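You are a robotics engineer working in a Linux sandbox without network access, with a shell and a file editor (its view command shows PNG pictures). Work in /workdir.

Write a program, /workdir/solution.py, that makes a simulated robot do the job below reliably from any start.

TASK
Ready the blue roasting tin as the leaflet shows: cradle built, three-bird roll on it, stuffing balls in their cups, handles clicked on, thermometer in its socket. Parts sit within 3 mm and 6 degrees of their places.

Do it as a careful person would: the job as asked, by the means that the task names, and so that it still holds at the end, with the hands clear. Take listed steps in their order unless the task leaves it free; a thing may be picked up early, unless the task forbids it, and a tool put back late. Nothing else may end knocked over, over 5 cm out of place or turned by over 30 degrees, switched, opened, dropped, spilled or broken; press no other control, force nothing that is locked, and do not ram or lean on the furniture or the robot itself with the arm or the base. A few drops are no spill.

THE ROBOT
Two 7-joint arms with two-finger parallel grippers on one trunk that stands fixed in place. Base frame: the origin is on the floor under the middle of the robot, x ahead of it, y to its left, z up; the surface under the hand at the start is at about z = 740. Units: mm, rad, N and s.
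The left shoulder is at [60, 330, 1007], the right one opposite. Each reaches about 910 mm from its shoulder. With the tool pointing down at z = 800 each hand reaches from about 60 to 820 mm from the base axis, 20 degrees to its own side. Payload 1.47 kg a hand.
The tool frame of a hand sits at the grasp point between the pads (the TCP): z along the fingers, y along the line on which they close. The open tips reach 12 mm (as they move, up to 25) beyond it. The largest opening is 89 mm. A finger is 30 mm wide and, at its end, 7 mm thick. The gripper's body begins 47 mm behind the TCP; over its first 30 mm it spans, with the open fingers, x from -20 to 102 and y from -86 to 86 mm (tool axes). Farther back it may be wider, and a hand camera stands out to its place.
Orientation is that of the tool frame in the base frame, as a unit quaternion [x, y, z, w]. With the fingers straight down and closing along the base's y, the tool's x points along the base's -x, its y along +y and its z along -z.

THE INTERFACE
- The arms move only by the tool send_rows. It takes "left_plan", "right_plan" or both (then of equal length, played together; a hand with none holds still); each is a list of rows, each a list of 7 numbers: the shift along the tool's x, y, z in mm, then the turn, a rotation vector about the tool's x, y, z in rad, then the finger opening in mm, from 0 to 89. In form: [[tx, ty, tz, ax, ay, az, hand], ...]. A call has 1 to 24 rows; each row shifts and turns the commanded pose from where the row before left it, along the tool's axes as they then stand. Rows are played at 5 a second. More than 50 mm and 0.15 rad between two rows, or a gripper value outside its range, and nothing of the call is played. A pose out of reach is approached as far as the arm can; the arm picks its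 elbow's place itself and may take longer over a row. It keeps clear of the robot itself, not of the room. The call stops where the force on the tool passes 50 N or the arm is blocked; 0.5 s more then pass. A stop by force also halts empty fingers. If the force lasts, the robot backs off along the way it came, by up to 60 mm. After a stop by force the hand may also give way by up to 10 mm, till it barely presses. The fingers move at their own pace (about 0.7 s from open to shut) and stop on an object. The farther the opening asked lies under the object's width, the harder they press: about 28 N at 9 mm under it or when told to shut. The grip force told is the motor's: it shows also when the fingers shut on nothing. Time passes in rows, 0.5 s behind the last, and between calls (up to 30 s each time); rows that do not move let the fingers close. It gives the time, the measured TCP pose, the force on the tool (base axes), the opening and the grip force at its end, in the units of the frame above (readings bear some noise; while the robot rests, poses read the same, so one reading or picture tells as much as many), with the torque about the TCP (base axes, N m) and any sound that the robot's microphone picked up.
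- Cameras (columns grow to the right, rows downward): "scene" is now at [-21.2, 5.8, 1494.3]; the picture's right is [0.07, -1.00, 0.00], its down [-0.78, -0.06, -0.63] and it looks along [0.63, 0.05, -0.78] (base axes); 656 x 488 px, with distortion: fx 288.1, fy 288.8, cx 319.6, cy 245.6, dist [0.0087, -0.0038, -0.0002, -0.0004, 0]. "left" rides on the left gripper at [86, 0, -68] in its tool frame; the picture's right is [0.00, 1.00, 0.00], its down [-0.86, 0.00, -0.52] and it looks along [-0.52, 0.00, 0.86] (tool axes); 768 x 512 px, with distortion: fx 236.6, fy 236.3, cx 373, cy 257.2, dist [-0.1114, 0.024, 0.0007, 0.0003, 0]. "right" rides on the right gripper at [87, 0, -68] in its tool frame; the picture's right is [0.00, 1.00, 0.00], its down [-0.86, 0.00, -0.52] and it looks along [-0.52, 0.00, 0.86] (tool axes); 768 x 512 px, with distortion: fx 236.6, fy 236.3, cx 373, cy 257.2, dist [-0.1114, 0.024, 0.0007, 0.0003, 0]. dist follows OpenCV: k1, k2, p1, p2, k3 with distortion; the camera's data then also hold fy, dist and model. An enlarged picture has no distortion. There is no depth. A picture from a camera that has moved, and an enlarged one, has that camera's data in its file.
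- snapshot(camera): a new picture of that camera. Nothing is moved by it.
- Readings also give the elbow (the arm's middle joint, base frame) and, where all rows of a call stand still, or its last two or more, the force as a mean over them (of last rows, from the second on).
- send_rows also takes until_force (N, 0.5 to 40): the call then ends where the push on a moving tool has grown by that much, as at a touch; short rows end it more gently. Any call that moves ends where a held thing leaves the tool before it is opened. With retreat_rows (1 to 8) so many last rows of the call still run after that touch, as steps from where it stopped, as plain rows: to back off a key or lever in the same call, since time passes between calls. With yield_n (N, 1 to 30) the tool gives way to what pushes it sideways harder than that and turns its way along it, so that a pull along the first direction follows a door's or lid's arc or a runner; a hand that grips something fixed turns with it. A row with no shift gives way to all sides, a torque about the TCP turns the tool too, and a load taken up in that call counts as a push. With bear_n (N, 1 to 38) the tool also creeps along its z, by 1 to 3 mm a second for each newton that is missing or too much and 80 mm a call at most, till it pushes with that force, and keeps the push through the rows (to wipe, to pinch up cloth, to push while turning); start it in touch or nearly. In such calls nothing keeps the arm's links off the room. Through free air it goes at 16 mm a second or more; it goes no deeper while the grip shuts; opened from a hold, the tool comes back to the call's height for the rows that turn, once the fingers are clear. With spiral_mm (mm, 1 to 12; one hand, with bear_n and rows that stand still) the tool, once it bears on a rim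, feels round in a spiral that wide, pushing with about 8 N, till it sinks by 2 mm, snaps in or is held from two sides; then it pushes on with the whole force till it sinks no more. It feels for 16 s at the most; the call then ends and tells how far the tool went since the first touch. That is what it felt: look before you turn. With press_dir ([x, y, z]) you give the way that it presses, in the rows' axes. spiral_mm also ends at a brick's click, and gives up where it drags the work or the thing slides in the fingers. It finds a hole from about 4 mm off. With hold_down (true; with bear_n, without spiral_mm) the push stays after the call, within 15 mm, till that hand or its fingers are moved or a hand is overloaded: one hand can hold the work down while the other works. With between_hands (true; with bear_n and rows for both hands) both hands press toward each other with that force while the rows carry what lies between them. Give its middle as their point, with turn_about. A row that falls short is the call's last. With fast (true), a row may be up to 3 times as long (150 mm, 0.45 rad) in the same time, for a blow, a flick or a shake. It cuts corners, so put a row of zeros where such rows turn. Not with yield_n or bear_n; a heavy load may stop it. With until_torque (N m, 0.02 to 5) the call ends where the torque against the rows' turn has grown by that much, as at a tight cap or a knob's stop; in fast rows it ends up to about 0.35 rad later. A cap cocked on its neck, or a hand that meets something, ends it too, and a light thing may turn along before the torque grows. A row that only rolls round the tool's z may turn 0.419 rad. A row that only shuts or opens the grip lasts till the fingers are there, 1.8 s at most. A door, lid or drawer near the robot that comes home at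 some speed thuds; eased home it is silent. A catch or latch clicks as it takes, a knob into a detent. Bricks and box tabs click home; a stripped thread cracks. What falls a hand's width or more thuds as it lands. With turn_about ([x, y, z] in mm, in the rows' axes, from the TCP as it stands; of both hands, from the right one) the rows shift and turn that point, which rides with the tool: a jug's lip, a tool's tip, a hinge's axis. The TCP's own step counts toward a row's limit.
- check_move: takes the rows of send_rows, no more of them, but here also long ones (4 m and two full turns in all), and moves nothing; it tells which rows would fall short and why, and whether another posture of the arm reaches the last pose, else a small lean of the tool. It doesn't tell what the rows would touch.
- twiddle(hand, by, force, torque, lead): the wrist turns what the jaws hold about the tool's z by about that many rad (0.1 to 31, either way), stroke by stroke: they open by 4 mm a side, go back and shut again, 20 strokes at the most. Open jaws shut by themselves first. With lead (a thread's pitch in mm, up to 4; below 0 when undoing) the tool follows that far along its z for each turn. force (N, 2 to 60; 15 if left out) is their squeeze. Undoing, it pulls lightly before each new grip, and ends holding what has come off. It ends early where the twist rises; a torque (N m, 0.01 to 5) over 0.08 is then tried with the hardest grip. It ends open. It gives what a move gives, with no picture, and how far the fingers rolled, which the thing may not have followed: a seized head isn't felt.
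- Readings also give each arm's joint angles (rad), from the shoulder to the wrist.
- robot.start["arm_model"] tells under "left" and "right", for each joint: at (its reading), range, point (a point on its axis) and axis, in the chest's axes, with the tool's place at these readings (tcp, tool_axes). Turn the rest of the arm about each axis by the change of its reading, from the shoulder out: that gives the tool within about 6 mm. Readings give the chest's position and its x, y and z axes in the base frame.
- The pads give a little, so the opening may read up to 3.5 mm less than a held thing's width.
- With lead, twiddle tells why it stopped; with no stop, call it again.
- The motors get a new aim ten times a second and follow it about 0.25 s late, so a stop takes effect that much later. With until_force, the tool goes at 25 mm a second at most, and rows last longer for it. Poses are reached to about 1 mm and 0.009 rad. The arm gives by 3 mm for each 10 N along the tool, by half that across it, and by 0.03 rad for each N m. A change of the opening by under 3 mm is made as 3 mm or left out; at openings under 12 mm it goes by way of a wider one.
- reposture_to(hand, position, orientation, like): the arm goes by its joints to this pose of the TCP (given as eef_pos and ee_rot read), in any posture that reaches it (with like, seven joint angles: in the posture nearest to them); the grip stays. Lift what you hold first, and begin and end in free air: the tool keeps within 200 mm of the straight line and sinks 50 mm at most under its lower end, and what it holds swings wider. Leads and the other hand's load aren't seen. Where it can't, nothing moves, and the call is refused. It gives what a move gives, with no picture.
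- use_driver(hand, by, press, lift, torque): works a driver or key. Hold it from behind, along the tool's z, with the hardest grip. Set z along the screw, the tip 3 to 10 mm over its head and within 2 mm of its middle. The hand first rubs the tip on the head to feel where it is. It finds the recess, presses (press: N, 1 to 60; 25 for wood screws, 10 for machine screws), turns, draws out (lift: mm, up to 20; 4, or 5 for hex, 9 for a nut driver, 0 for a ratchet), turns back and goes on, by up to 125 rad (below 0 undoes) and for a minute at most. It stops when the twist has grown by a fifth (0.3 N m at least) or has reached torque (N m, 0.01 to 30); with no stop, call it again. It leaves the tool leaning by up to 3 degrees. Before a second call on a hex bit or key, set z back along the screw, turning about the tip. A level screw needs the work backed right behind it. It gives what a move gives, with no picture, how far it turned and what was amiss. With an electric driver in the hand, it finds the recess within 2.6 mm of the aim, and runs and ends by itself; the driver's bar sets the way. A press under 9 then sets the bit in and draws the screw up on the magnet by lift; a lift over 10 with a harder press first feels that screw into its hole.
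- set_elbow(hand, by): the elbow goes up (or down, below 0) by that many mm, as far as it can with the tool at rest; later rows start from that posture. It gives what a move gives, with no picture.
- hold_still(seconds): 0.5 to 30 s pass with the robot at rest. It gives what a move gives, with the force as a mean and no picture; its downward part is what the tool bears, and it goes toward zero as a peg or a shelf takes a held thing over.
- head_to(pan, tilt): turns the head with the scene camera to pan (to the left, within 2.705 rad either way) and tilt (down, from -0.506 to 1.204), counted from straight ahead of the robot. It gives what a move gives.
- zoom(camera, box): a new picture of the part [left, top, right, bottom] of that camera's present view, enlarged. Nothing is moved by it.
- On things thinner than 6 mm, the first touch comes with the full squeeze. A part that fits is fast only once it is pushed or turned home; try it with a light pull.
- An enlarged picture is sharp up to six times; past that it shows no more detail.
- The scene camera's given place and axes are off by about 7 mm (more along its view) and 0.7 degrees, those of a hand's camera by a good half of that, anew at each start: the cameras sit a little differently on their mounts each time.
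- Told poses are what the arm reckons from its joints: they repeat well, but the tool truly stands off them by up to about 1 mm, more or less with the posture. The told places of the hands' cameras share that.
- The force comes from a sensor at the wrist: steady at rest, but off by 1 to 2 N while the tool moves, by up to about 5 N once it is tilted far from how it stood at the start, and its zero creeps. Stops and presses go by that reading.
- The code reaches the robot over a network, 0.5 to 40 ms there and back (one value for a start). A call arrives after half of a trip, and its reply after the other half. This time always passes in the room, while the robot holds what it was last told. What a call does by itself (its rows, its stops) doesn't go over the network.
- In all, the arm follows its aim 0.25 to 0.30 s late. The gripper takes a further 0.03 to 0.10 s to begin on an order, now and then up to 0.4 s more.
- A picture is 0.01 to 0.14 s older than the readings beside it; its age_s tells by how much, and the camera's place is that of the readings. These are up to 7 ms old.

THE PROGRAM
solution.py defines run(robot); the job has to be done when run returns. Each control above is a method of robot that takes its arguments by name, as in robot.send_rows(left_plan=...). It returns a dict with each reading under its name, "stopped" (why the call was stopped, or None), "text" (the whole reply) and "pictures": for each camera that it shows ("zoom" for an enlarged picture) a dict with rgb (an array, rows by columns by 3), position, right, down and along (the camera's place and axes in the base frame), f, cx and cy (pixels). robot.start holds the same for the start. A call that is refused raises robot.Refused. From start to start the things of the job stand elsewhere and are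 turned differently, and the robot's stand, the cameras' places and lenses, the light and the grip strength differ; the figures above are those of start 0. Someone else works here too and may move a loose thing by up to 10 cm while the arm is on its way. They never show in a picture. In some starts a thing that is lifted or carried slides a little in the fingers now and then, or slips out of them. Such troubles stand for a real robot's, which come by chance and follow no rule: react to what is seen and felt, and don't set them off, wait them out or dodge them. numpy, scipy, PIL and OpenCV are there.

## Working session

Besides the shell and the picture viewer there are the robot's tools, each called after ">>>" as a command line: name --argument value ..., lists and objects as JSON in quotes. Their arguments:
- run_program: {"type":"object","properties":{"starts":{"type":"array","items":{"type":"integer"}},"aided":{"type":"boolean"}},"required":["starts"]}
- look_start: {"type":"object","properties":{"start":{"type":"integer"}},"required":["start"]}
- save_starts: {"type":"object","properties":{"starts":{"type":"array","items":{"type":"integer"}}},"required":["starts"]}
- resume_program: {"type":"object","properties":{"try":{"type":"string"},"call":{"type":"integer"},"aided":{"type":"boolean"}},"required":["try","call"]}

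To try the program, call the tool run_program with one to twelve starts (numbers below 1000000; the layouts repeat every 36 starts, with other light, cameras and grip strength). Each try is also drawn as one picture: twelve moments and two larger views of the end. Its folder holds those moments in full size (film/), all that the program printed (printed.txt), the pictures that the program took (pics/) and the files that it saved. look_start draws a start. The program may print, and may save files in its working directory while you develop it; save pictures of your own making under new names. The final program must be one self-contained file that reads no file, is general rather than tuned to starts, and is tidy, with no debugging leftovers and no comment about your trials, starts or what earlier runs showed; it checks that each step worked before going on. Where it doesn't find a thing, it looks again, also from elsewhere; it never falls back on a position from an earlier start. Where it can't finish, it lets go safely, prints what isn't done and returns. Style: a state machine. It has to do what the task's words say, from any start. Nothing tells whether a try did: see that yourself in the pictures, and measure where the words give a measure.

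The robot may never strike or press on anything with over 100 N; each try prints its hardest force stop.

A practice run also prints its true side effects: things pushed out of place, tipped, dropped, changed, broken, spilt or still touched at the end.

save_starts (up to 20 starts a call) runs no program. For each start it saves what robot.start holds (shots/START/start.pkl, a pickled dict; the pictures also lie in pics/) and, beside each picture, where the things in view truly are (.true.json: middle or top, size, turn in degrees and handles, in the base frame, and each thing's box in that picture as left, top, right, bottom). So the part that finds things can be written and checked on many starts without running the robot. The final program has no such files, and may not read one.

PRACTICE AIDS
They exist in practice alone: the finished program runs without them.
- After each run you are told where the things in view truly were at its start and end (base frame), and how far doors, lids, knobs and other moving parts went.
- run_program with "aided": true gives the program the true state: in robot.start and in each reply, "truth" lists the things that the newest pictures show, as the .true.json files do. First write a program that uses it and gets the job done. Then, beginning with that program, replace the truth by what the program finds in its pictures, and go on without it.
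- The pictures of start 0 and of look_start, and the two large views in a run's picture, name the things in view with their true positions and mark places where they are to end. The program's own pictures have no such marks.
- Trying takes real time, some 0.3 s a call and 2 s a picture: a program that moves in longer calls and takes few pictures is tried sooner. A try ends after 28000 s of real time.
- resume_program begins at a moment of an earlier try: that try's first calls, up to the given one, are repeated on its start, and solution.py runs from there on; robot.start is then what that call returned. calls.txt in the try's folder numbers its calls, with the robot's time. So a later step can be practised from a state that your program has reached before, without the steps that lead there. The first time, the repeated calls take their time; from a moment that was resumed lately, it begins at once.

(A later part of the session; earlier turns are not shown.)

```bash
cd /workdir && cat src/27_kinds.py src/30_picture.py
```

```text
def fingertips(gap):
    """How far the fingertips reach beyond the tool's origin at an opening."""
    return np.sqrt(55 ** 2 - (gap / 2 - 9) ** 2) - 30


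@dataclass(eq=False)
class Grip:
    """A pose of the tool in a thing's frame, and how wide the thing is there. A rough grip only serves to shift it."""

    pose: np.ndarray
    width: float
    cost: float
    rough: bool


@dataclass(eq=False)
class Kind:
    """A sort of thing.

    rests: the ways it lies on a floor at z = 0, under the sign by which it is then first noticed.
    period: the turn on the floor after which it looks the same. proof: the least support that counts as seen.
    twins: moves that leave it the same. The fingers come wider than a grip's width by margin, squeeze with pinch (N) and
    let go by slack. sidestep leads from one close look at it to the next (tool axes)."""

    name: str
    shape: Shape
    rests: dict
    period: float
    colour: str = ""
    proof: float = 0.4
    count: int = 1
    twins: list = ()
    grips: list = ()
    margin: float = 10.0
    pinch: float = 32.0
    slack: float = 10.0
    spin_axis: int = None
    sidestep: tuple = (0, 45, 0)


@dataclass(eq=False)
class Thing:
    kind: Kind
    pose: np.ndarray

    @property
    def skin(self):
        return carry(self.pose, self.kind.shape.skin)

    @property
    def solids(self):
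        return self.kind.shape.solids_at(self.pose)


def grips(width, depth, pitches=(0,), rolls=(0,), offsets=(0,), at=np.eye(4), cost=0.0, rough=False):
    """Grips from above that close along y, the fingertips depth beyond the point at."""
    return [Grip(at @ turn(X, 180) @ turn(Y, pitch) @ turn(X, roll) @ shift(offset, 0, depth - fingertips(width)),
                 width, cost + 0.03 * abs(offset) + 0.01 * abs(roll), rough)
            for pitch, roll, offset in itertools.product(pitches, rolls, offsets)]


def spins(axis, angles, flips=(np.eye(4),)):
    return [turn(axis, angle) @ flip for angle in angles for flip in flips]


ROOM = Kind("table", room_shape(), {}, 360)
LEAFLET = Kind("leaflet", leaflet_shape(), {}, 360)
TIN = Kind("tin", tin_shape(), {"blue": [np.eye(4)]}, 180, "blue", 0.3)
TRAY = Kind("tray", tray_shape(), {"white": [np.eye(4)]}, 90, "white")
STAND = Kind("stand", stand_shape(), {"brown": [np.eye(4)]}, 0, "brown", 0.5)
FRAME = Kind("frame", frame_shape(), {"rack": [shift(0, 0, 8)]}, 180, proof=0.36, count=2, twins=HALF_TURNS,
             grips=grips(6, 0, (0, 8, 16, -8, -16), at=flat(0, 0, 19, 90)), margin=14, slack=14)
ROD = Kind("rod", rod_shape(), {"rack": [shift(0, 0, 19.5)], "lines": [shift(0, 0, 6)]}, 180, proof=0.28, count=5,
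           twins=spins(X, range(-30, 31, 5), HALF_TURNS), grips=grips(6.5, 4, (0, 10, -10, 20, -20)),
           margin=9, slack=9, spin_axis=0)
ROLL = Kind("roll", roll_shape(), {"meat": [shift(0, 0, 28.3)]}, 180, "meat", 0.3,
            twins=spins(X, range(-20, 21, 5), HALF_TURNS), grips=grips(55.5, 8, (0, 10, -10, 20, -20)),
            margin=15, pinch=12, slack=8, spin_axis=0)
BALL = Kind("ball", Sphere(15.5), {"crust": [shift(0, 0, 15.3)]}, 0, "crust", 0.45, count=8,
            twins=spins(Z, range(0, 360, 15)),
            grips=grips(31, 5, (0, 4, 7, 10, 16, 23, 30, -10), (0, 8, -8), (0, 4, -4))
            + grips(31, 3.5, (0, 4, 7, 10, 20), (15, -15), (0, 4), cost=0.5) + grips(31, 5, (38, 45), rough=True),
            margin=11, pinch=5, slack=6, sidestep=(-70, 0, 0))
HANDLE = Kind("handle", handle_shape(), {"red": [shift(0, 0, 7.5)]}, 180, "red", count=2, twins=HALF_TURNS,
              grips=grips(18, 0, (0, 10, -10, 20, -20))
              + grips(18, 0, (0, 20, -20), (10, -10, 15, -15, 20, -20), rough=True), slack=1.5)
THERMOMETER = Kind("thermometer", thermometer_shape(),
                   {"corners": [shift(0, 0, 19.4) @ turn(Y, 90), shift(0, 0, 20.5) @ turn(Y, 74.7)]}, 360, proof=0.28,
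                   twins=spins(Z, range(0, 360, 10)),
                   grips=grips(39, 6, (0, 10, 20, 30))
                   + grips(39, 7, (-22, -30, -38, -45, -52), offsets=(0, 6), cost=0.5)
                   + grips(39, 7, (36, 42, 48), offsets=(0, -6, 6), cost=0.5)
                   + grips(39, 5, (60, -60, 75, -75, 90, -90, 105, -105, 120, -120), rough=True)
                   + grips(13, -7, (0, 20, -20), at=turn(X, 90), rough=True),
                   margin=11, slack=5, spin_axis=2)


class Rack:
    """The rack in which all the parts of a kind lie side by side: its own kind, their kind as one row, their slots."""

    def __init__(self, kind, shape, slots):
        self.kind, row = Kind("rack", shape, {}, 180), Shape()
        self.slots = [slot @ kind.rests["rack"][0] for slot in slots]
        for slot in self.slots:
            row.add(kind.shape, slot)
        self.row = Kind(kind.name + "s", row, {"rack": [np.eye(4)]}, 180, proof=kind.proof)


RACKS = {FRAME: Rack(FRAME, rack_shape((45, 50), (17, 31), 21), [shift(x) for x in (-24, 24)]),
         ROD: Rack(ROD, rack_shape((70, 77), (55, 65), 24), [shift(0, y) for y in range(-64, 65, 32)])}


@dataclass(eq=False)
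class Place:
    """Where a part belongs in the tin's frame. It goes in from entry mm above; part is what sits there."""

    kind: Kind
    pose: np.ndarray
    entry: float
    part: Thing = None


def leaflet_steps():
    """The places of all parts, in the leaflet's order. Places in one list may be filled in any order."""
    rods = [Place(ROD, shift(0, y, TIN_FLOOR + z), 14) for y, z in NOTCHES]
    return [[Place(FRAME, shift(x, 0, TIN_FLOOR), 20) for x in (SLOT_X, -SLOT_X)],
            rods[:1], rods[1:3], rods[3:],
            [Place(ROLL, shift(0, 0, TIN_FLOOR + 60), 3)],
            [Place(BALL, shift(x, y, TIN_FLOOR + 15.3), 3) for x, y in CUPS],
            [Place(HANDLE, flat(x, 0, TIN_FLOOR + 75.2 + 7.5, 90), 12) for x in (SLOT_X, -SLOT_X)],
            [Place(THERMOMETER, shift(SOCKET_X, 0, TIN_FLOOR + 63), 33)]]


# ---------------------------------------------------------------- pictures and model fitting

def camera_pose(data):
    T = shift(*data["position"])
    u, _, v = np.linalg.svd(np.array([data["right"], data["down"], data["along"]]).T)
    T[:3, :3] = u @ v
    return T


class Picture:
    """An enlarged, undistorted picture. screens are solids (base frame) that may stand in the way."""

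    def __init__(self, data, mount=np.eye(4)):
        self.rgb = np.ascontiguousarray(data["rgb"])
        self.told = camera_pose(data)
        self.pose = self.told @ mount
        self.f, self.centre = data["f"], np.array([data["cx"], data["cy"]])
        self.screens = self.fingers = []
        self.size = np.array(self.rgb.shape[1::-1])
        self.tone = cv2.GaussianBlur(np.log(self.rgb.astype(np.float32) + 25), (0, 0), 0.9)
        self.fields = {}

    @property
    def eye(self):
        return self.pose[:3, 3]

    def project(self, points, pose=None):
        local = carry(inverse(self.pose if pose is None else pose), points)
        return self.f * local[..., :2] / np.maximum(local[..., 2:], 1.0) + self.centre

    def rays(self, pixels):
        pixels = (np.asarray(pixels, float) - self.centre) / self.f
        return unit(np.concatenate([pixels, np.ones_like(pixels[..., :1])], -1)) @ self.pose[:3, :3].T

    def at_height(self, pixels, z):
        rays = self.rays(pixels)
        return self.eye + rays * (z - self.eye[2]) / np.minimum(rays[..., 2:], -0.02)

    def scale(self, point):
        """Pixels per mm at a point."""
        return self.f / max((point - self.eye) @ self.pose[:3, 2], 10.0)

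    def shows(self, pixels, border=4):
        return ((pixels >= border) & (pixels < self.size - border)).all(-1)

    def field(self, blur):
        """Edge direction as a doubled-angle complex number: 1 long on a clear edge, 0 on a plain surface."""
        blur = round(blur * 2) / 2
        if blur not in self.fields:
            if blur:
                field = cv2.GaussianBlur(self.field(0).view(np.float32).reshape(*self.size[::-1], 2), (0, 0), blur)
            else:
                gx, gy = (cv2.Sobel(self.tone, -1, *d, scale=0.125) for d in ((1, 0), (0, 1)))
                xx, yy, xy = (cv2.GaussianBlur((a * b).sum(2), (0, 0), 0.7) for a, b in ((gx, gx), (gy, gy), (gx, gy)))
                floor = 8 * np.median((xx + yy)[::4, ::4]) + 2e-4
                field = np.dstack([xx - yy, 2 * xy]) / (xx + yy + floor)[..., None]
            self.fields[blur] = np.ascontiguousarray(field, np.float32).view(np.complex64)[..., 0]
        return self.fields[blur]

    def outline(self, shape, T, most=None, framed=True):
        """The shape's edges that this picture shows: points (shape frame), pixels and normals."""
        eye = carry(inverse(T), self.eye)
        points, tangents = shape.edges(eye)
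        pixels = self.project(carry(T, points))
        keep = (self.shows(pixels) | (not framed)) & (np.abs((unit(points - eye) * tangents).sum(1)) < 0.95)
        keep[keep] = ~hidden(points[keep], eye, shape.solids)
        keep[keep] = ~hidden(carry(T, points[keep]), self.eye, self.screens, 1.0)
        index = np.flatnonzero(keep)
        if most and len(index) > most:
            index = index[np.linspace(0, len(index) - 1, most).astype(int)]
        along = unit(self.project(carry(T, points[index] + 0.2 * tangents[index])) - pixels[index])
        return points[index], pixels[index], along[:, ::-1] * [-1, 1]

    def agreement(self, pixels, normals, blur=0.0):
        """Per edge point: 1 where the picture has an edge in that direction, about 0 elsewhere."""
        u, v = np.moveaxis(np.clip(np.rint(pixels), 0, self.size - 1).astype(np.int32), -1, 0)
        return (self.field(blur)[v, u] * (normals[..., 0] - 1j * normals[..., 1]) ** 2).real * self.shows(pixels, 1)

    def matches(self, shape, T, reach):
        """For each shown edge point, the picture's edge across it, at most reach pixels away."""
        points, pixels, normals = self.outline(shape, T)
        if not len(points):
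            return points, pixels, normals, np.zeros(0)
        steps = np.arange(-int(reach) - 3, int(reach) + 3.01, 0.5)
        profile = 0
        for side in (-2, 0, 2):
            grid = ((pixels + side * normals[:, ::-1] * [1, -1])[:, None] + steps[:, None] * normals[:, None])
            profile = profile + cv2.remap(self.tone, grid.astype(np.float32), None, cv2.INTER_LINEAR,
                                          borderMode=cv2.BORDER_REPLICATE) / 3
        slope = np.linalg.norm(profile[:, 4:] - profile[:, :-4], axis=2) / 2
        steps = steps[3:-3]
        left, middle, right = slope[:, :-2], slope[:, 1:-1], slope[:, 2:]
        merit = np.sqrt(middle) * np.exp(-0.5 * (steps / reach) ** 2) * ((middle >= left) & (middle > right))
        row, best = np.arange(len(points)), merit.argmax(1)
        left, middle, right = left[row, best], middle[row, best], right[row, best]
        offset = steps[best] + 0.25 * (right - left) / np.maximum(2 * middle - left - right, 1e-6)
        found = pixels + offset[:, None] * normals
        weight = self.agreement(found, normals).clip(0) * (merit[row, best] > 0)
        keep = weight > 0.15
        return points[keep], found[keep], normals[keep], weight[keep]


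def from_above(pictures, low, high, scale=1.25):
    """Pictures from one place, joined into one that looks straight down on the table between low and high."""
    eye = pictures[0].eye
    data = dict(position=eye, right=-Y, down=-X, along=-Z, f=scale * (eye[2] - TABLE),
                cx=scale * (high[1] - eye[1]), cy=scale * (high[0] - eye[0]))
    size = (int(scale * (high[1] - low[1])), int(scale * (high[0] - low[0])))

    def lens(f, cx, cy):
        return np.array([[f, 0, cx], [0, f, cy], [0, 0, 1.0]])

    rays = camera_pose(data)[:3, :3] @ np.linalg.inv(lens(data["f"], data["cx"], data["cy"]))
    total = np.zeros((*size[::-1], 4), np.float32)
    for picture in pictures:
        across, down = (np.minimum(np.arange(n), np.arange(n)[::-1]).clip(2, 40) - 2 for n in picture.size)
        weight = (np.outer(down, across)[..., None] ** 2).astype(np.float32)
        layer = cv2.warpPerspective(np.dstack([picture.rgb * weight, weight]),
                                    lens(picture.f, *picture.centre) @ picture.pose[:3, :3].T @ rays, size,
                                    flags=cv2.INTER_LINEAR | cv2.WARP_INVERSE_MAP)
        total += layer
    return Picture(dict(data, rgb=(total[..., :3] / np.maximum(total[..., 3:], 1e-3)).astype(np.uint8)))


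def misfit(picture, match, T, camera=None):
    """Robust residuals (pixels) of matched edges for a pose of the shape, and of the camera."""
    points, pixels, normals, weight = match
    error = ((picture.project(carry(T, points), camera) - pixels) * normals).sum(1)
    return np.sign(error) * np.sqrt(weight * np.log1p(error ** 2))


def support(pictures, shape, T):
    """How much of the shape's outline the pictures bear out, from 0 to 1."""
    values = np.concatenate([p.agreement(*p.outline(shape, T)[1:]) for p in pictures])
    return values.sum() / (len(values) + 8)


def search(pictures, shape, T, span, grain=0.7):
    """The best pose within span (mm and degrees along and about the shape's axes) of T, coarse to fine."""
    span = np.array(span, float)
    random = np.random.default_rng(0)
    size = np.sqrt((shape.edges(carry(inverse(T), pictures[0].eye))[0] ** 2).mean(0))
    lever = np.r_[1, 1, 1, np.radians(np.sqrt((size ** 2).sum() - size ** 2)).clip(0.1)]
    views = [(p, *p.outline(shape, T, 260)) for p in pictures]
    views = [view for view in views if len(view[1])]
    if not views:
        return T
    step = grain
    while np.prod(np.ceil(2 * span * lever / step).clip(1)) > 5000:
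        step *= 1.15
    counts = np.ceil(2 * span * lever / step).clip(1).astype(int)
    trials = np.array(list(itertools.product(*[(np.arange(n) + 0.5) / n * 2 - 1 for n in counts]))) * span
    while True:
        turns = Rotation.from_rotvec(trials[:, 3:], degrees=True).as_matrix().astype(np.float32)
        score = 0
        for picture, points, _, normals in views:
            M = (inverse(picture.pose) @ T).astype(np.float32)
            local = points.astype(np.float32) @ (M[:3, :3] @ turns).transpose(0, 2, 1) + carry(M, trials[:, None, :3])
            pixels = picture.f * local[..., :2] / np.maximum(local[..., 2:], 1) + picture.centre
            blur = min(0.4 * step * picture.scale(T[:3, 3]), 14)
            score = score + picture.agreement(pixels, normals, blur).sum(1)
        best = trials[np.argsort(-score)[:30]]
        if step <= grain:
            return T @ twist(best[0])
        spread = np.minimum(0.8 * step / lever, span)
        trials = np.r_[best, (best[:, None] + random.uniform(-1, 1, (len(best), 40, 6)) * spread).reshape(-1, 6)]
        step *= 0.55


def refine(pictures, shape, T, span, prior=None):
    """T fitted to the edges nearby; it stays near prior, the more so the smaller span is."""
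    span = np.array(span, float)
    free = span > 0
    prior = T if prior is None else prior
    v = untwist(inverse(prior) @ T)

    def pose(values):
        v[free] = values
        return prior @ twist(v)

    for reach in (1.2, 0.8, 0.6):
        found = [(p, p.matches(shape, T, max(1.5, reach * p.scale(T[:3, 3])))) for p in pictures]
        result = least_squares(lambda values: np.concatenate(
            [misfit(p, m, pose(values)) for p, m in found] + [4 * values / span[free]]),
            v[free].copy(), method="lm", max_nfev=80, ftol=1e-4)
        T = pose(result.x)
    return T


def locate(pictures, shape, T, span, grain=0.7):
    """The pose near T that fits the pictures best, and its support."""
    T = refine(pictures, shape, search(pictures, shape, T, span, grain), span, T)
    return T, support(pictures, shape, T)
```

```bash
cd /workdir && cat src/35_find.py src/40_arm.py
```

```text
# ---------------------------------------------------------------- finding things on the table

def morph(mask, operation, size):
    return cv2.morphologyEx(mask.astype(np.uint8), operation, np.ones((size, size), np.uint8)) > 0


class Overview:
    """A picture from above, with colour masks. What has been accounted for is wiped from it."""

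    def __init__(self, picture):
        self.picture, self.whole = copy.copy(picture), picture
        self.free = np.ones(picture.rgb.shape[:2], bool)
        self.wipe(morph(picture.rgb.max(2) == 0, cv2.MORPH_DILATE, 9))
        red, green, blue = np.moveaxis(cv2.GaussianBlur(picture.tone, (0, 0), 1.2), 2, 0)
        tints = np.stack([red - blue, green - (red + blue) / 2, (red + green + blue) / 3])
        plain = self.free & (np.abs(tints[0] - np.median(tints[0][self.free])) < 0.1)
        warm, green, light = tints - np.median(tints[:, plain], axis=1)[:, None, None]
        brown = morph((warm > 0.12) & (green > -0.17) & (green < -0.005) & (light < -0.1), cv2.MORPH_OPEN, 3)
        self.masks = {
            "blue": morph(morph(warm < -0.25, cv2.MORPH_OPEN, 5), cv2.MORPH_CLOSE, 110),
            "white": morph(light > 0.15, cv2.MORPH_CLOSE, 50),
            "red": morph((green < -0.17) & (warm > 0.35), cv2.MORPH_CLOSE, 9),
            "brown": morph(brown, cv2.MORPH_CLOSE, 9),
            "rack": morph(morph(brown, cv2.MORPH_CLOSE, 35), cv2.MORPH_DILATE, 21),
            "crust": (warm > 0.2) & (green > -0.03) & (green < 0.11) & (light < 0.35),
            "meat": morph((warm > 0.17) & (np.abs(green) < 0.07) & (light > 0.05), cv2.MORPH_CLOSE, 7),
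            "tinted": morph((warm > 0.2) | (np.abs(green) > 0.07), cv2.MORPH_OPEN, 5)}

    def wipe(self, mask):
        self.free &= ~mask
        self.picture.fields = {0: self.picture.field(0) * self.free}

    def cover(self, thing):
        mask = np.zeros(self.free.shape, np.uint8)
        cv2.fillConvexPoly(mask, cv2.convexHull(self.picture.project(thing.skin).astype(np.int32)), 1)
        self.wipe(morph(mask, cv2.MORPH_DILATE, 7))

    def sample(self, mask, points):
        pixels = self.picture.project(points)
        u, v = np.moveaxis(np.clip(np.rint(pixels), 0, self.picture.size - 1).astype(np.int32), -1, 0)
        return mask[v, u] & self.picture.shows(pixels, 0)

    def seeds(self, kind, sign):
        """The pixels on which the origin of such a thing could be."""
        if sign == "lines":
            return np.abs(self.picture.field(7)) > 0.12
        if sign == "corners":
            mixed = cv2.GaussianBlur(np.abs(self.picture.field(1)), (0, 0), 13) - np.abs(self.picture.field(13))
            return mixed > max(0.05, 1.6 * np.median(mixed[self.free]))
        breadth = np.median(np.ptp(kind.shape.skin, axis=0)) if sign == kind.colour else 0
        return morph(self.masks[sign] & self.free, cv2.MORPH_ERODE, int(breadth * 0.4) + 1)

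    def leads(self, kind, sign, rests, low, high):
        """Rough poses between low and high at which the picture looks like this kind of thing, the best first."""
        picture, shape, seeds = self.picture, kind.shape, self.seeds(kind, sign)
        middle, size = shape.skin.mean(0), np.ptp(shape.skin, axis=0).max()
        step = max(3.0, size / 55)
        yaws = np.linspace(0, kind.period, int(np.radians(kind.period) * size / 3 / step) + 1, endpoint=False)
        grid = np.stack(np.meshgrid(np.arange(low[0], high[0], step), np.arange(low[1], high[1], step), [TABLE]), -1)
        grid, leads = grid.reshape(-1, 3), []
        for rest in rests:
            origins = grid[self.sample(seeds, grid + rest[:3, 3])]
            tiles = np.floor((origins[:, :2] - low) / 260) @ [100, 1]
            for tile, yaw in itertools.product(np.unique(tiles), yaws):
                spots = origins[tiles == tile]
                T = flat(*spots.mean(0), yaw) @ rest
                offsets = (spots - spots.mean(0))[:, None]
                points, _, normals = picture.outline(shape, T, 70, framed=False)
                scores = picture.agreement(picture.project(carry(T, points) + offsets), normals,
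                                           0.4 * step * picture.scale(spots[0])).sum(1) / max(len(points), 1)
                if kind.colour:
                    inner = carry(T, 0.85 * shape.skin[::len(shape.skin) // 30] + 0.15 * middle)
                    scores *= self.sample(self.masks[kind.colour], inner + offsets).mean(1)
                for _ in range(kind.count + 1):
                    k = scores.argmax()
                    leads.append((scores[k], shift(*offsets[k, 0]) @ T))
                    scores[np.linalg.norm(offsets[:, 0] - offsets[k, 0], axis=1) < 14] = -1
        return [T for score, T in sorted(leads, key=lambda lead: -lead[0]) if score > 0.25 * kind.proof]

    def hunt(self, kind, low, high, count=1, others=(), wipe=True):
        """Up to count things of a kind, clear of each other and of the others. The usual ways to lie come first."""
        things = []
        for sign, rests in kind.rests.items():
            tried, wanted = {}, count - len(things)
            for T in self.leads(kind, sign, rests, np.array(low), np.array(high)) if wanted else ():
                if len(tried) < 2 * wanted + 3 and not any(overlap(Thing(kind, T), other)
                                                           for other in (*tried, *things, *others)):
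                    T, proof = locate([self.picture], kind.shape, T, level_span(T, 5, 5 * bool(kind.period)), 1.0)
                    tried[Thing(kind, T)] = proof
            log(kind.name, sign, [round(float(v), 2) for v in tried.values()])  #dev
            for thing in sorted(tried, key=tried.get, reverse=True):
                if len(things) < count and tried[thing] > kind.proof and not any(overlap(thing, t) for t in things):
                    things.append(thing)
            for thing in things if wipe else ():
                self.cover(thing)
        return things

    def lumps(self):
        """Points on whatever coloured things are left: the flat brown racks, and the rest as tall as it may be."""
        picture = self.picture
        pixels = np.stack(np.meshgrid(*(np.arange(2, n, 5) for n in picture.size)), -1).reshape(-1, 2)
        racks = morph(self.masks["brown"] & self.free, cv2.MORPH_OPEN, 13)
        spots = picture.at_height(pixels, TABLE + 7)
        points = [spots[self.sample(racks, spots)]]
        other = morph(morph(self.masks["tinted"] & self.free & ~self.masks["rack"], cv2.MORPH_OPEN, 9),
                      cv2.MORPH_CLOSE, 15)
        spots = picture.at_height(pixels, TABLE)
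        for _ in range(12):
            spots = spots[self.sample(other, spots)] + [0, 0, 6]
            points.append(spots)
        return np.concatenate(points)


def level_span(T, slide, spin, rise=0.0, tilt=0.0):
    """A span for locate: slide and spin on the floor, rise and tilt off it."""
    span = np.repeat([slide, tilt], 3).astype(float)
    upward = np.abs(T[2, :3]).argmax()
    span[upward], span[3 + upward] = rise, spin
    return span


def overlap(a, b):
    """Whether two things would take up the same room."""
    if np.linalg.norm(a.pose[:3, 3] - b.pose[:3, 3]) > 300:
        return False
    return (cKDTree(b.skin).query(a.skin[::3], distance_upper_bound=6)[0] < 6).mean() > 0.08


def ball_in(picture, centre):
    """The ray to the middle of the ball near centre, its outline (mm, about the middle) and how sure that is."""
    warmth = cv2.GaussianBlur(picture.tone[..., 0] - picture.tone[..., 2], (0, 0), 0.35 * picture.scale(centre))
    angles = np.radians(np.arange(0, 360, 6))
    spokes, distance = np.c_[np.cos(angles), np.sin(angles)], np.linalg.norm(centre - picture.eye)
    for reach in (12, 6, 3, 3):
        disc = axes_pose(centre, picture.pose[:3, 0], centre - picture.eye)
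        radii = np.arange(15.6 - reach - 1, 15.6 + reach + 1, 0.1)
        points = centre + (spokes @ disc[:3, :2].T)[:, None] * radii[:, None]
        pixels = picture.project(points)
        profile = cv2.remap(warmth, pixels.astype(np.float32), None, cv2.INTER_LINEAR, borderMode=cv2.BORDER_REPLICATE)
        drop = profile[:, :-20] - profile[:, 20:]
        rows, best = np.arange(len(angles)), drop.argmax(1)
        shown = picture.shows(pixels[rows, best + 20]) & ~hidden(points[:, len(radii) // 2], picture.eye,
                                                                 picture.screens, 1.0)
        good = shown & (drop[rows, best] > 0.08)
        if good.sum() < 15:
            return disc[:3, 2], spokes * 15.6, 0.0
        rim = spokes[good] * radii[best[good] + 10, None]
        fit = least_squares(lambda v: np.r_[np.linalg.norm(rim - v[:2], axis=1) - v[2], (v[2] - 15.6) * (reach > 3) * 9],
                            [0, 0, 15.6], loss="cauchy", f_scale=1.5)
        centre = picture.eye + distance * unit(carry(disc, (*fit.x[:2], 0)) - picture.eye)
    close = np.abs(fit.fun[:-1]) < 2.2
    return unit(centre - picture.eye), (rim - fit.x[:2])[close], close.sum() / shown.sum() * (abs(fit.x[2] - 15.6) < 2)


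def locate_ball(pictures, T, span):
    """Like locate, for the lumpy balls: where the rays to their middles meet."""
    weights, sums, proofs = np.diag((0.4 / np.maximum(span[:3], 0.05)) ** 2), np.zeros(3), []
    for picture in pictures:
        ray, _, proof = ball_in(picture, T[:3, 3])
        across = (np.eye(3) - np.outer(ray, ray)) * (proof > BALL.proof)
        weights, sums = weights + across, sums + across @ (picture.eye - T[:3, 3])
        proofs.append(proof)
    return shift(*np.linalg.solve(weights, sums)) @ T, max(proofs)


def calibrate(pictures, poses, prior, slack):
    """The mount of the camera that took these pictures of the tin, and the tin's pose.

    poses are the tin's poses as each picture has it; slack (mm, degrees) is how far the tin may be from prior."""
    v, slack = np.zeros(12), np.r_[6, 6, 12, 0.7, 0.7, 0.7, slack]
    for reach in (1.2, 1.0, 0.7, 0.6):
        found = [(p, p.matches(TIN.shape, T, max(1.5, reach * p.scale(T[:3, 3])))) for p, T in zip(pictures, poses)]
        v = least_squares(lambda v: np.concatenate(
            [misfit(p, m, prior @ twist(v[6:] * slack[6:]), p.told @ twist(v[:6] * slack[:6])) for p, m in found]
            + [2 * v]), v, method="lm", max_nfev=900, ftol=1e-5).x
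        mount, tin = twist(v[:6] * slack[:6]), prior @ twist(v[6:] * slack[6:])
        poses = [tin] * len(pictures)
        for picture in pictures:
            picture.pose = picture.told @ mount
    return mount, tin


# ---------------------------------------------------------------- what an arm can reach, and the room it needs

def shoulder(side):
    return np.array([60.0, 330.0 * side, 1007.0])


def dot(a, b):
    return (a * b).sum(-1)


def posture(side, T):
    """Joint angles with the elbow up, and the places of elbow and wrist, for tool poses T (any leading axes)."""
    upper, fore, upper_bend, fore_bend = 297.7, 351.2, 0.177, 0.223
    x, z = T[..., :3, 0], T[..., :3, 2]
    flange = T[..., :3, 3] - 247 * z - shoulder(side)
    forearm = unit(flange * [1, 1, 0])
    for _ in range(6):
        offset = unit(forearm - z * dot(forearm, z)[..., None])
        wrist = flange - 76 * offset
        span, outward = np.linalg.norm(wrist, axis=-1), unit(wrist * [1, 1, 0])
        rise = np.arcsin(wrist[..., 2] / span)
        at_shoulder = np.arccos(((upper ** 2 + span ** 2 - fore ** 2) / (2 * upper * span)).clip(-1, 1))
        at_wrist = np.arccos(((fore ** 2 + span ** 2 - upper ** 2) / (2 * fore * span)).clip(-1, 1))
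        pitch = (rise - at_wrist - fore_bend)[..., None]
        forearm = outward * np.cos(pitch) + Z * np.sin(pitch)

    def angle(a, b, axis):
        return np.arctan2(dot(np.cross(a, b), axis), dot(a, b))

    joints = np.stack([-side * angle(X, outward, Z), np.pi / 2 - rise - at_shoulder - upper_bend, 0 * span,
                       upper_bend + fore_bend + at_shoulder + at_wrist,
                       -side * angle(np.cross(Z, outward), np.cross(forearm, z), forearm),
                       np.arccos(dot(forearm, z).clip(-1, 1)), -side * angle(offset, x, z)], -1)
    lift = (rise + at_shoulder)[..., None]
    return joints, shoulder(side) + upper * (outward * np.cos(lift) + Z * np.sin(lift)), shoulder(side) + wrist


def strain(side, T, slack=0.0):
    """How awkward tool poses are for the arm; infinite where it can't take them. slack eases the limits."""
    joints = posture(side, T)[0]
    inward, q = joints[..., 0], np.moveaxis(np.abs(joints), -1, 0)
    able = ((inward < 1.3 + slack) & (q[3] > 0.66 - slack) & (q[3] < 2.9) & (q[4] < 1.9 + slack)
            & (q[5] > 0.3 - slack) & (q[5] < 2.6) & (q[6] < 2.75 + slack))
    cost = (2.5 * (inward - 0.6).clip(0) + 6 * (0.95 - q[3]).clip(0) + 0.3 * q[4] + 3 * (0.6 - q[5]).clip(0)
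            + 0.1 * q[6] + 2 * (q[6] - 1.9).clip(0))
    return np.where(able, cost, np.inf)


def finger_boxes(gap):
    """Boxes (low and high corner, tool frame) round the finger on the +y side: pad, backing and links."""
    y, tip = gap / 2, fingertips(gap)
    return np.array([[(-15, y, tip - 45), (15, y + 7, tip)],
                     [(-9, y, tip - 45), (9, y + 13, tip - 9)],
                     [(-15, max(y - 20, 0), -47), (15, y + 18, tip - 41)],
                     [(-9, y, -80), (9, y + 34, tip - 51)],
                     [(-9, y, -85), (9, min(y + 52, 86), tip - 60)]])


BODY_BOXES = np.array([[(-20, 0, -85), (25, 52, -47)], [(-38, 0, -170), (38, 52, -85)],
                       [(-56, 0, -126), (0, 20, -83)], [(68, 0, -105), (106, 20, -58)],
                       [(25, 0, -135), (90, 12, -88)]], float)


def box_distance(points, boxes):
    outside = np.maximum(boxes[:, None, 0] - points, points - boxes[:, None, 1])
    return np.sqrt((outside.clip(0) ** 2).sum(-1)) + outside.max(-1).clip(None, 0)


def link_distance(points, a, b):
    along = ((points - a) @ (b - a) / ((b - a) @ (b - a))).clip(0, 1)
    return np.linalg.norm(points - a - along[:, None] * (b - a), axis=1)


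class Clutter:
    """Points on everything that hand and arm have to keep clear of."""

    FAR = 30.0

    def __init__(self, points):
        points = points[np.unique(np.rint(points / 1.5) @ [1e8, 1e4, 1], return_index=True)[1]]
        self.points = points[points[:, 2] > TABLE + 2]
        self.tall = self.points[self.points[:, 2] > TABLE + 60]
        self.tree = cKDTree(self.points)
        self.patches = {}

    def gap_to(self, points):
        return min(self.tree.query(points, distance_upper_bound=self.FAR)[0].min(), self.FAR)

    def near(self, point):
        cell = tuple(np.rint(point / 30) * 30)
        if cell not in self.patches:
            self.patches[cell] = self.points[self.tree.query_ball_point(cell, 185)]
        return self.patches[cell]

    def round_hand(self, T, gap, most=FAR):
        """Free space round the gripper at pose T."""
        boxes = np.r_[finger_boxes(gap), BODY_BOXES]
        slope = T[2, :3]
        lowest = ((T[2, 3] + boxes[:, :, 0] * slope[0]).min(1) + (boxes[:, :, 2] * slope[2]).min(1)
                  - boxes[:, 1, 1] * abs(slope[1]))
        x, y, z = local = T[:3, :3].T @ (self.near(carry(T, (20, 0, -65))) - T[:3, 3]).T
        np.abs(y, out=y)
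        half = np.where(z > -47 + most, 15, np.where(x > 0, 106, 56))
        local = local[:, (z < 25 + most) & (np.abs(x) < half + most) & (y < min(gap / 2 + 52, 86) + most)]
        return min(box_distance(local.T, boxes).min(initial=most), 2 * (lowest.min() - TABLE))

    def round_arm(self, side, T):
        """Free space round the wrist and the forearm."""
        _, elbow, wrist = posture(side, T)
        neck, flange = carry(T, [(0, 0, -185), (0, 0, -255)])
        links = (neck, flange, 50), (flange, wrist, 62), (wrist, elbow, 70)
        return min(min(link_distance(self.tall, a, b).min(initial=1e3), min(a[2], b[2]) - TABLE) - radius
                   for a, b, radius in links)

    def round(self, side, T, gap, most=FAR):
        return min(self.round_hand(T, gap, most), self.round_arm(side, T) / 2)


def tool_pose(place, yaw, lean=(0.0, 0.0)):
    """Fingers down, the camera's side toward yaw; lean (degrees along x and y) swings the fingertips that way."""
    return twist([*place, lean[1], -lean[0], 0]) @ turn(Z, yaw) @ turn(X, 180)


def tool_angles(T):
    """The yaw and lean of tool_pose."""
    lean = unit(T[:2, 2]) * np.degrees(np.arccos(np.clip(-T[2, 2], -1, 1)))
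    return yaw_of(inverse(tool_pose((0, 0, 0), 0, lean) @ turn(X, 180)) @ T), lean


def raised(T, by):
    return shift(0, 0, by) @ T


def sweep(side, A, B):
    """Poses in a straight line from A to B, with the wrist turning the way that keeps it off its stop."""
    ends = []
    for T in (A, B):
        yaw, lean = tool_angles(T)
        x, y = T[:2, 3] - shoulder(side)[:2]
        bearing = np.degrees(np.arctan2(y, x))
        ends.append(np.r_[T[:3, 3], bearing + wrap(yaw - bearing), lean])
    change = ends[1] - ends[0]
    count = int(max(np.linalg.norm(change[:3]) / 20, np.linalg.norm(change[3:]) / 6)) + 2
    return np.array([tool_pose(v[:3], v[3], v[4:]) for v in np.linspace(*ends, count)])
```

```bash
cd /workdir && cat src/50_hand.py src/60_world.py
```

```text
# ---------------------------------------------------------------- cameras and hands

PINCH_RATE, FULL_PINCH = 3.2, 28.0


class Camera:
    """Takes enlarged pictures; mount corrects the camera's told pose."""

    def __init__(self, robot, name):
        self.robot, self.name = robot, name
        self.lens = robot.start["pictures"][name]
        self.mount = np.eye(4)

    def picture(self, pose, points):
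        """A picture that holds the points, with the camera at pose."""
        size = np.array(self.lens["rgb"].shape[1::-1])
        local = carry(inverse(pose @ self.mount), points)
        plane = (local[:, :2] / np.maximum(local[:, 2:], 10)).clip(-1.6, 1.6)
        square = (plane ** 2).sum(1, keepdims=True).clip(0, 2.5)
        k1, k2 = self.lens.get("dist", (0, 0))[:2]
        pixels = self.lens["f"] * plane * (1 + k1 * square + k2 * square ** 2) + [self.lens["cx"], self.lens["cy"]]
        low, high = pixels.min(0).clip(0, size), pixels.max(0).clip(0, size)
        half = size * np.clip(((high - low) / size).max(), 1 / 6, 0.98) / 2
        middle = ((low + high) / 2).clip(half, size - half)
        box = [int(v) for v in np.r_[middle - half, middle + half]]
        picture = Picture(self.robot.zoom(camera=self.name, box=box)["pictures"]["zoom"], self.mount)
        _CALLS[1] += 1; picture.number = _CALLS[1] - 1; _CALLS[0] += 1; log("    zoom", picture.number, box)  #dev
        return picture


def paced(path, speed):
    """One pose a row along the path; fast moves ease in and out."""
    steps = np.array([untwist(inverse(A) @ B) for A, B in zip(path, path[1:])])
    lengths = np.maximum(np.linalg.norm(steps[:, :3], axis=1), 5.5 * np.linalg.norm(steps[:, 3:], axis=1)) + 1e-6
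    marks = np.r_[0, np.cumsum(lengths)]
    pace = np.ones(int(np.ceil(marks[-1] * 5 / speed)))
    if speed > 60 and marks[-1] > 8:
        pace = np.r_[0.25, 0.6, pace[1:], 0.6, 0.25]
    poses = []
    for mark in np.cumsum(pace) / pace.sum() * marks[-1]:
        k = min(np.searchsorted(marks, mark), len(steps)) - 1
        poses.append(path[k] @ twist(steps[k] * (mark - marks[k]) / lengths[k]))
    return poses


class Hand:
    """One arm with its gripper and camera. aim is the commanded pose, pose the measured one."""

    def __init__(self, robot, name):
        self.robot, self.name = robot, name
        self.side = 1 if name == "left" else -1
        self.camera = Camera(robot, name)
        self.note(robot.start)
        self.aim, self.opening = self.pose, min(self.gap, 89.0)
        self.parked = self.calibrated = False
        self.camera_on_tool = inverse(self.pose) @ camera_pose(self.camera.lens)
        self.rest = tool_pose((230, 360, 1200) if self.side > 0 else (260, -450, 1170), 0)

    def note(self, reply):
        def read(key):
            return np.array(reply[f"{self.name}_{key}"], float)

        self.pose = shift(*read("eef_pos"))
        self.pose[:3, :3] = Rotation.from_quat(read("ee_rot")).as_matrix()
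        self.force, self.torque, self.joints = read("ft_force"), read("wrist_torque"), read("joint angles")
        self.gap, self.squeeze, self.elbow = float(read("finger_gap")), float(read("gripper_force")), read("elbow")
        self.stopped, self.text = reply["stopped"], reply["text"]
        log_reply(self, reply)  #dev

    def play(self, poses, **options):
        """Passes through the poses, one a row. False if the move was cut short."""
        for first in range(0, len(poses), 24):
            path = [self.aim, *poses[first:first + 24]]
            steps = [untwist(inverse(A) @ B) for A, B in zip(path, path[1:])]
            rows = [[*step[:3].tolist(), *np.radians(step[3:]).tolist(), float(self.opening)] for step in steps]
            log("play", len(rows), options)  #dev
            self.aim = path[-1]  #dev
            self.note(self.robot.send_rows(**{self.name + "_plan": rows}, **options))
            self.aim = path[-1]
            if self.stopped:
                passed = (A @ twist(step * share) for A, step in zip(path, steps) for share in np.linspace(0, 1, 21))
                self.aim = min(passed, key=lambda T: sum(apart(T, self.pose)))
            if self.stopped or "until_force" not in options:
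                self.track()
            if self.stopped:
                return False
        return True

    def track(self):
        """Rows are relative, so aim can drift from what the arm is really told: this keeps it near the measured pose."""
        error = untwist(inverse(self.aim) @ self.pose).reshape(2, 3)
        excess = (np.linalg.norm(error, axis=1, keepdims=True) - [[1.0], [0.55]]).clip(0)
        self.aim = self.aim @ twist((unit(error) * excess).ravel())

    def follow(self, legs, speed=200.0, **options):
        """Moves along the legs (lists of poses) at up to speed, in mm/s."""
        poses = [self.aim]
        for leg in legs:
            poses += paced([poses[-1], *leg], speed)
        return self.play(poses[1:] + poses[-1:] * (not options), **options)

    def go(self, T, speed=120.0, **options):
        return self.follow([[T]], speed, **options)

    def feel(self, T, speed, force):
        """Moves to T, unless it meets something first. True if it did."""
        return not self.go(T, speed, until_force=force)

    def settle(self, T, within=0.25):
        """Goes to T and corrects what the arm falls short by sideways."""
        self.go(T, 60)
        for _ in range(4):
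            error = T[:2, 3] - self.pose[:2, 3]
            if np.linalg.norm(error) > within:
                self.go(shift(*0.8 * error) @ self.aim)

    def wait(self, seconds=0.5):
        self.note(self.robot.hold_still(seconds=seconds))

    def open_to(self, opening):
        self.opening = float(np.clip(opening, 0, 89))
        self.play([self.aim])

    def grip(self, width, force):
        """Shuts the fingers on a thing of about that width, so that they press with about that force."""
        self.open_to(width - force / PINCH_RATE)
        if force < FULL_PINCH:
            if self.squeeze < 1:
                self.open_to(self.opening - 3)
            if abs(self.squeeze - force) > 0.15 * force:
                opening = self.opening - (force - self.squeeze) / PINCH_RATE
                self.open_to(self.gap + 2.5)
                self.open_to(opening)

    def swing_to(self, T):
        """Goes to T by the joints, into the elbow-up posture."""
        try:
            self.note(self.robot.reposture_to(hand=self.name, position=T[:3, 3].tolist(),
                                              orientation=Rotation.from_matrix(T[:3, :3]).as_quat().tolist(),
                                              like=posture(self.side, T)[0].tolist()))
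        except self.robot.Refused as refusal:
            log("REFUSED", refusal)  #dev
            return False
        self.aim = self.pose if self.stopped else T
        return not self.stopped

    def raise_elbow(self):
        """Brings an elbow that has drifted outward back up."""
        if abs(self.joints[2]) > 0.3:
            by = posture(self.side, self.pose)[1][2] - self.elbow[2]
            try:
                self.note(self.robot.set_elbow(hand=self.name, by=float(max(by, 5))))
            except self.robot.Refused as refusal:
                log("REFUSED", refusal)  #dev
                return

    def picture(self, points):
        """A picture of the points. It also tells where the tool stood, and the fingers as solids."""
        picture = self.camera.picture(self.pose @ self.camera_on_tool, points)
        picture.tool = picture.told @ inverse(self.camera_on_tool)
        fingers = Shape(mesh=100.0)
        for (low, high), k in itertools.product(finger_boxes(self.gap), (1, -1)):
            fingers.box(low * [1, k, 1], high * [1, k, 1])
        picture.screens = picture.fingers = list(fingers.solids_at(picture.tool))
        return picture


# ---------------------------------------------------------------- what is known about the table

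class Setback(Exception):
    """A step didn't work out."""


class World:
    def __init__(self, hands=()):
        self.hands, self.steps = hands, leaflet_steps()
        self.room = self.tin = self.tray = self.stand = None
        self.leaflets, self.racks, self.loose, self.mistakes = [], {}, [], []
        self.lumps, self.cached = np.zeros((0, 3)), (None, None)

    @property
    def places(self):
        return [place for step in self.steps for place in step]

    @property
    def placed(self):
        return [place.part for place in self.places if place.part]

    def due(self):
        """The next place to fill: of the empty ones in the first unfinished step, the hardest to reach."""
        def distance(place):
            return min(np.linalg.norm((self.tin.pose @ place.pose)[:3, 3] - shoulder(side)) for side in (1, -1))

        empty = ([place for place in step if not place.part] for step in self.steps)
        return max(next(filter(None, empty), []), key=distance, default=None)

    def missing(self, kind):
        return kind.count - sum(thing.kind is kind for thing in self.placed + self.loose)

    def things(self, without=None):
        things = self.room, *self.leaflets, *self.racks.values(), self.tin, self.tray, self.stand, *self.placed, *self.loose
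        return [thing for thing in things if thing and thing is not without]

    def clutter(self, without=None):
        things = self.things(without)
        state = (len(self.lumps), *(thing.pose.tobytes() for thing in things))
        if state != self.cached[0]:
            self.cached = state, Clutter(np.concatenate([self.lumps] + [thing.skin for thing in things]))
        return self.cached[1]

    def bounds(self):
        """The corners of the part of the table on which the kit may lie."""
        return self.room.pose[:2, 3] + [10, -980], self.room.pose[:2, 3] + [770, -10]

    def floor(self, point):
        for thing, half, height in ((self.tin, (148, 108), TIN_FLOOR), (self.tray, (116, 116), 4.0)):
            if thing and (np.abs(carry(inverse(thing.pose), point)[:2]) < half).all():
                return TABLE + height
        return TABLE

    def move_tin(self, T):
        change = T @ inverse(self.tin.pose)
        for thing in (self.tin, *self.placed):
            thing.pose = change @ thing.pose

    def shade(self, pictures, thing, held=None):
        """Tells the pictures what may stand between them and the thing."""
        near = [other for other in self.things(thing) if np.linalg.norm(other.pose[:3, 3] - thing.pose[:3, 3]) < 290]
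        for picture in pictures:
            picture.screens = [*picture.fingers, *(solid for other in near for solid in other.solids)]
            if held:
                picture.screens += list(held.kind.shape.solids_at(picture.tool @ held.pose))

    def fit(self, pictures, thing, span, held=None):
        """The thing's pose by close pictures, or None if they don't bear it out."""
        span = np.array(span, float)
        self.shade(pictures, thing, held)
        if thing.kind.spin_axis is not None:
            span[3 + thing.kind.spin_axis] = 0
        if thing.kind is BALL:
            T, proof = locate_ball(pictures, thing.pose, span)
        else:
            T, proof = locate(pictures, thing.kind.shape, thing.pose, span)
        log("  fit", thing.kind.name, pv(T), "moved", untwist(inverse(thing.pose) @ T), "proof", proof)  #dev
        _FITS.append((thing.kind.name, [p.number for p in pictures], [p.pose for p in pictures], T, proof))  #dev
        return T if proof > thing.kind.proof else None

    def find_room(self, view):
        T, proof = locate([view.picture], ROOM.shape, flat(230, 570, TABLE, 0), [150, 170, 0, 0, 0, 0], 1.5)
        board, board_proof = locate([view.picture], LEAFLET.shape, T @ shift(608, -430), [100, 100, 0, 0, 0, 3], 1.5)
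        log("room", pv(T), proof, "leaflet", pv(board), board_proof)  #dev
        if proof < 0.2 or board_proof < 0.4:
            raise Setback("the table's edges or the leaflet are not in sight")
        self.room = Thing(ROOM, T)
        self.leaflets = [Thing(LEAFLET, board), Thing(LEAFLET, board @ shift(-12, -715))]

    def find_tin(self, view):
        found = view.hunt(TIN, *self.bounds(), wipe=False)
        if not found:
            raise Setback("the tin is not in sight")
        ends = [found[0].pose @ flip for flip in HALF_TURNS]
        if self.placed:
            self.move_tin(min(ends, key=lambda T: apart(T, self.tin.pose)[1]))
        else:
            self.tin = Thing(TIN, max(ends, key=lambda T: support([view.picture], TIN.shape, T)))
        log("tin", pv(self.tin.pose))  #dev

    def in_view(self, view, thing, share=1.0):
        """Whether the view shows the thing about where it is thought to be."""
        self.shade([view.whole], thing)
        proof = locate([view.whole], thing.kind.shape, thing.pose, level_span(thing.pose, 5, 0), 1.0)[1]
        log("  in view", thing.kind.name, pv(thing.pose), proof)  #dev
        return bool(proof > share * thing.kind.proof)

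    def hunt(self, view, kind, count=1):
        things = view.hunt(kind, *self.bounds(), count, self.loose + self.mistakes) if count > 0 else []
        for thing in things:
            height = thing.pose[2, 3] + self.floor(thing.pose[:3, 3]) - TABLE
            thing.pose[:3, 3] = view.picture.at_height(view.picture.project(thing.pose[:3, 3]), height)
            log("  found", kind.name, pv(thing.pose))  #dev
        return things

    def find_parts(self, view):
        """Adds the loose parts that the view shows to those that are known."""
        for thing in (*self.leaflets, self.tin, *self.placed, *self.loose):
            view.cover(thing)
        self.tray = self.tray or next(iter(view.hunt(TRAY, *self.bounds(), wipe=False)), None)
        self.stand = self.stand or next(iter(self.hunt(view, STAND)), None)
        if self.stand:
            view.cover(self.stand)
            upright = Thing(THERMOMETER, raised(self.stand.pose, 68))
            if self.missing(THERMOMETER) and not any(overlap(upright, other) for other in self.mistakes):
                self.loose += [upright] * self.in_view(view, upright, 1.5)
        for kind in (ROLL, BALL, HANDLE):
            self.loose += self.hunt(view, kind, self.missing(kind))
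        for kind, rack in RACKS.items():
            for row in self.hunt(view, rack.row, self.missing(kind) // kind.count):
                self.racks[kind] = Thing(rack.kind, row.pose)
                self.loose += [Thing(kind, row.pose @ slot) for slot in rack.slots]
        for kind in RACKS:
            self.loose += self.hunt(view, kind, self.missing(kind))
        for thing in filter(None, (self.tray, *self.racks.values())):
            view.cover(thing)
        lumps = view.lumps()
        view.wipe(morph(view.masks["tinted"] | view.masks["brown"], cv2.MORPH_DILATE, 9))
        self.loose += self.hunt(view, THERMOMETER, self.missing(THERMOMETER))
        return lumps[lumps[:, 0] > self.bounds()[0][0]]
```

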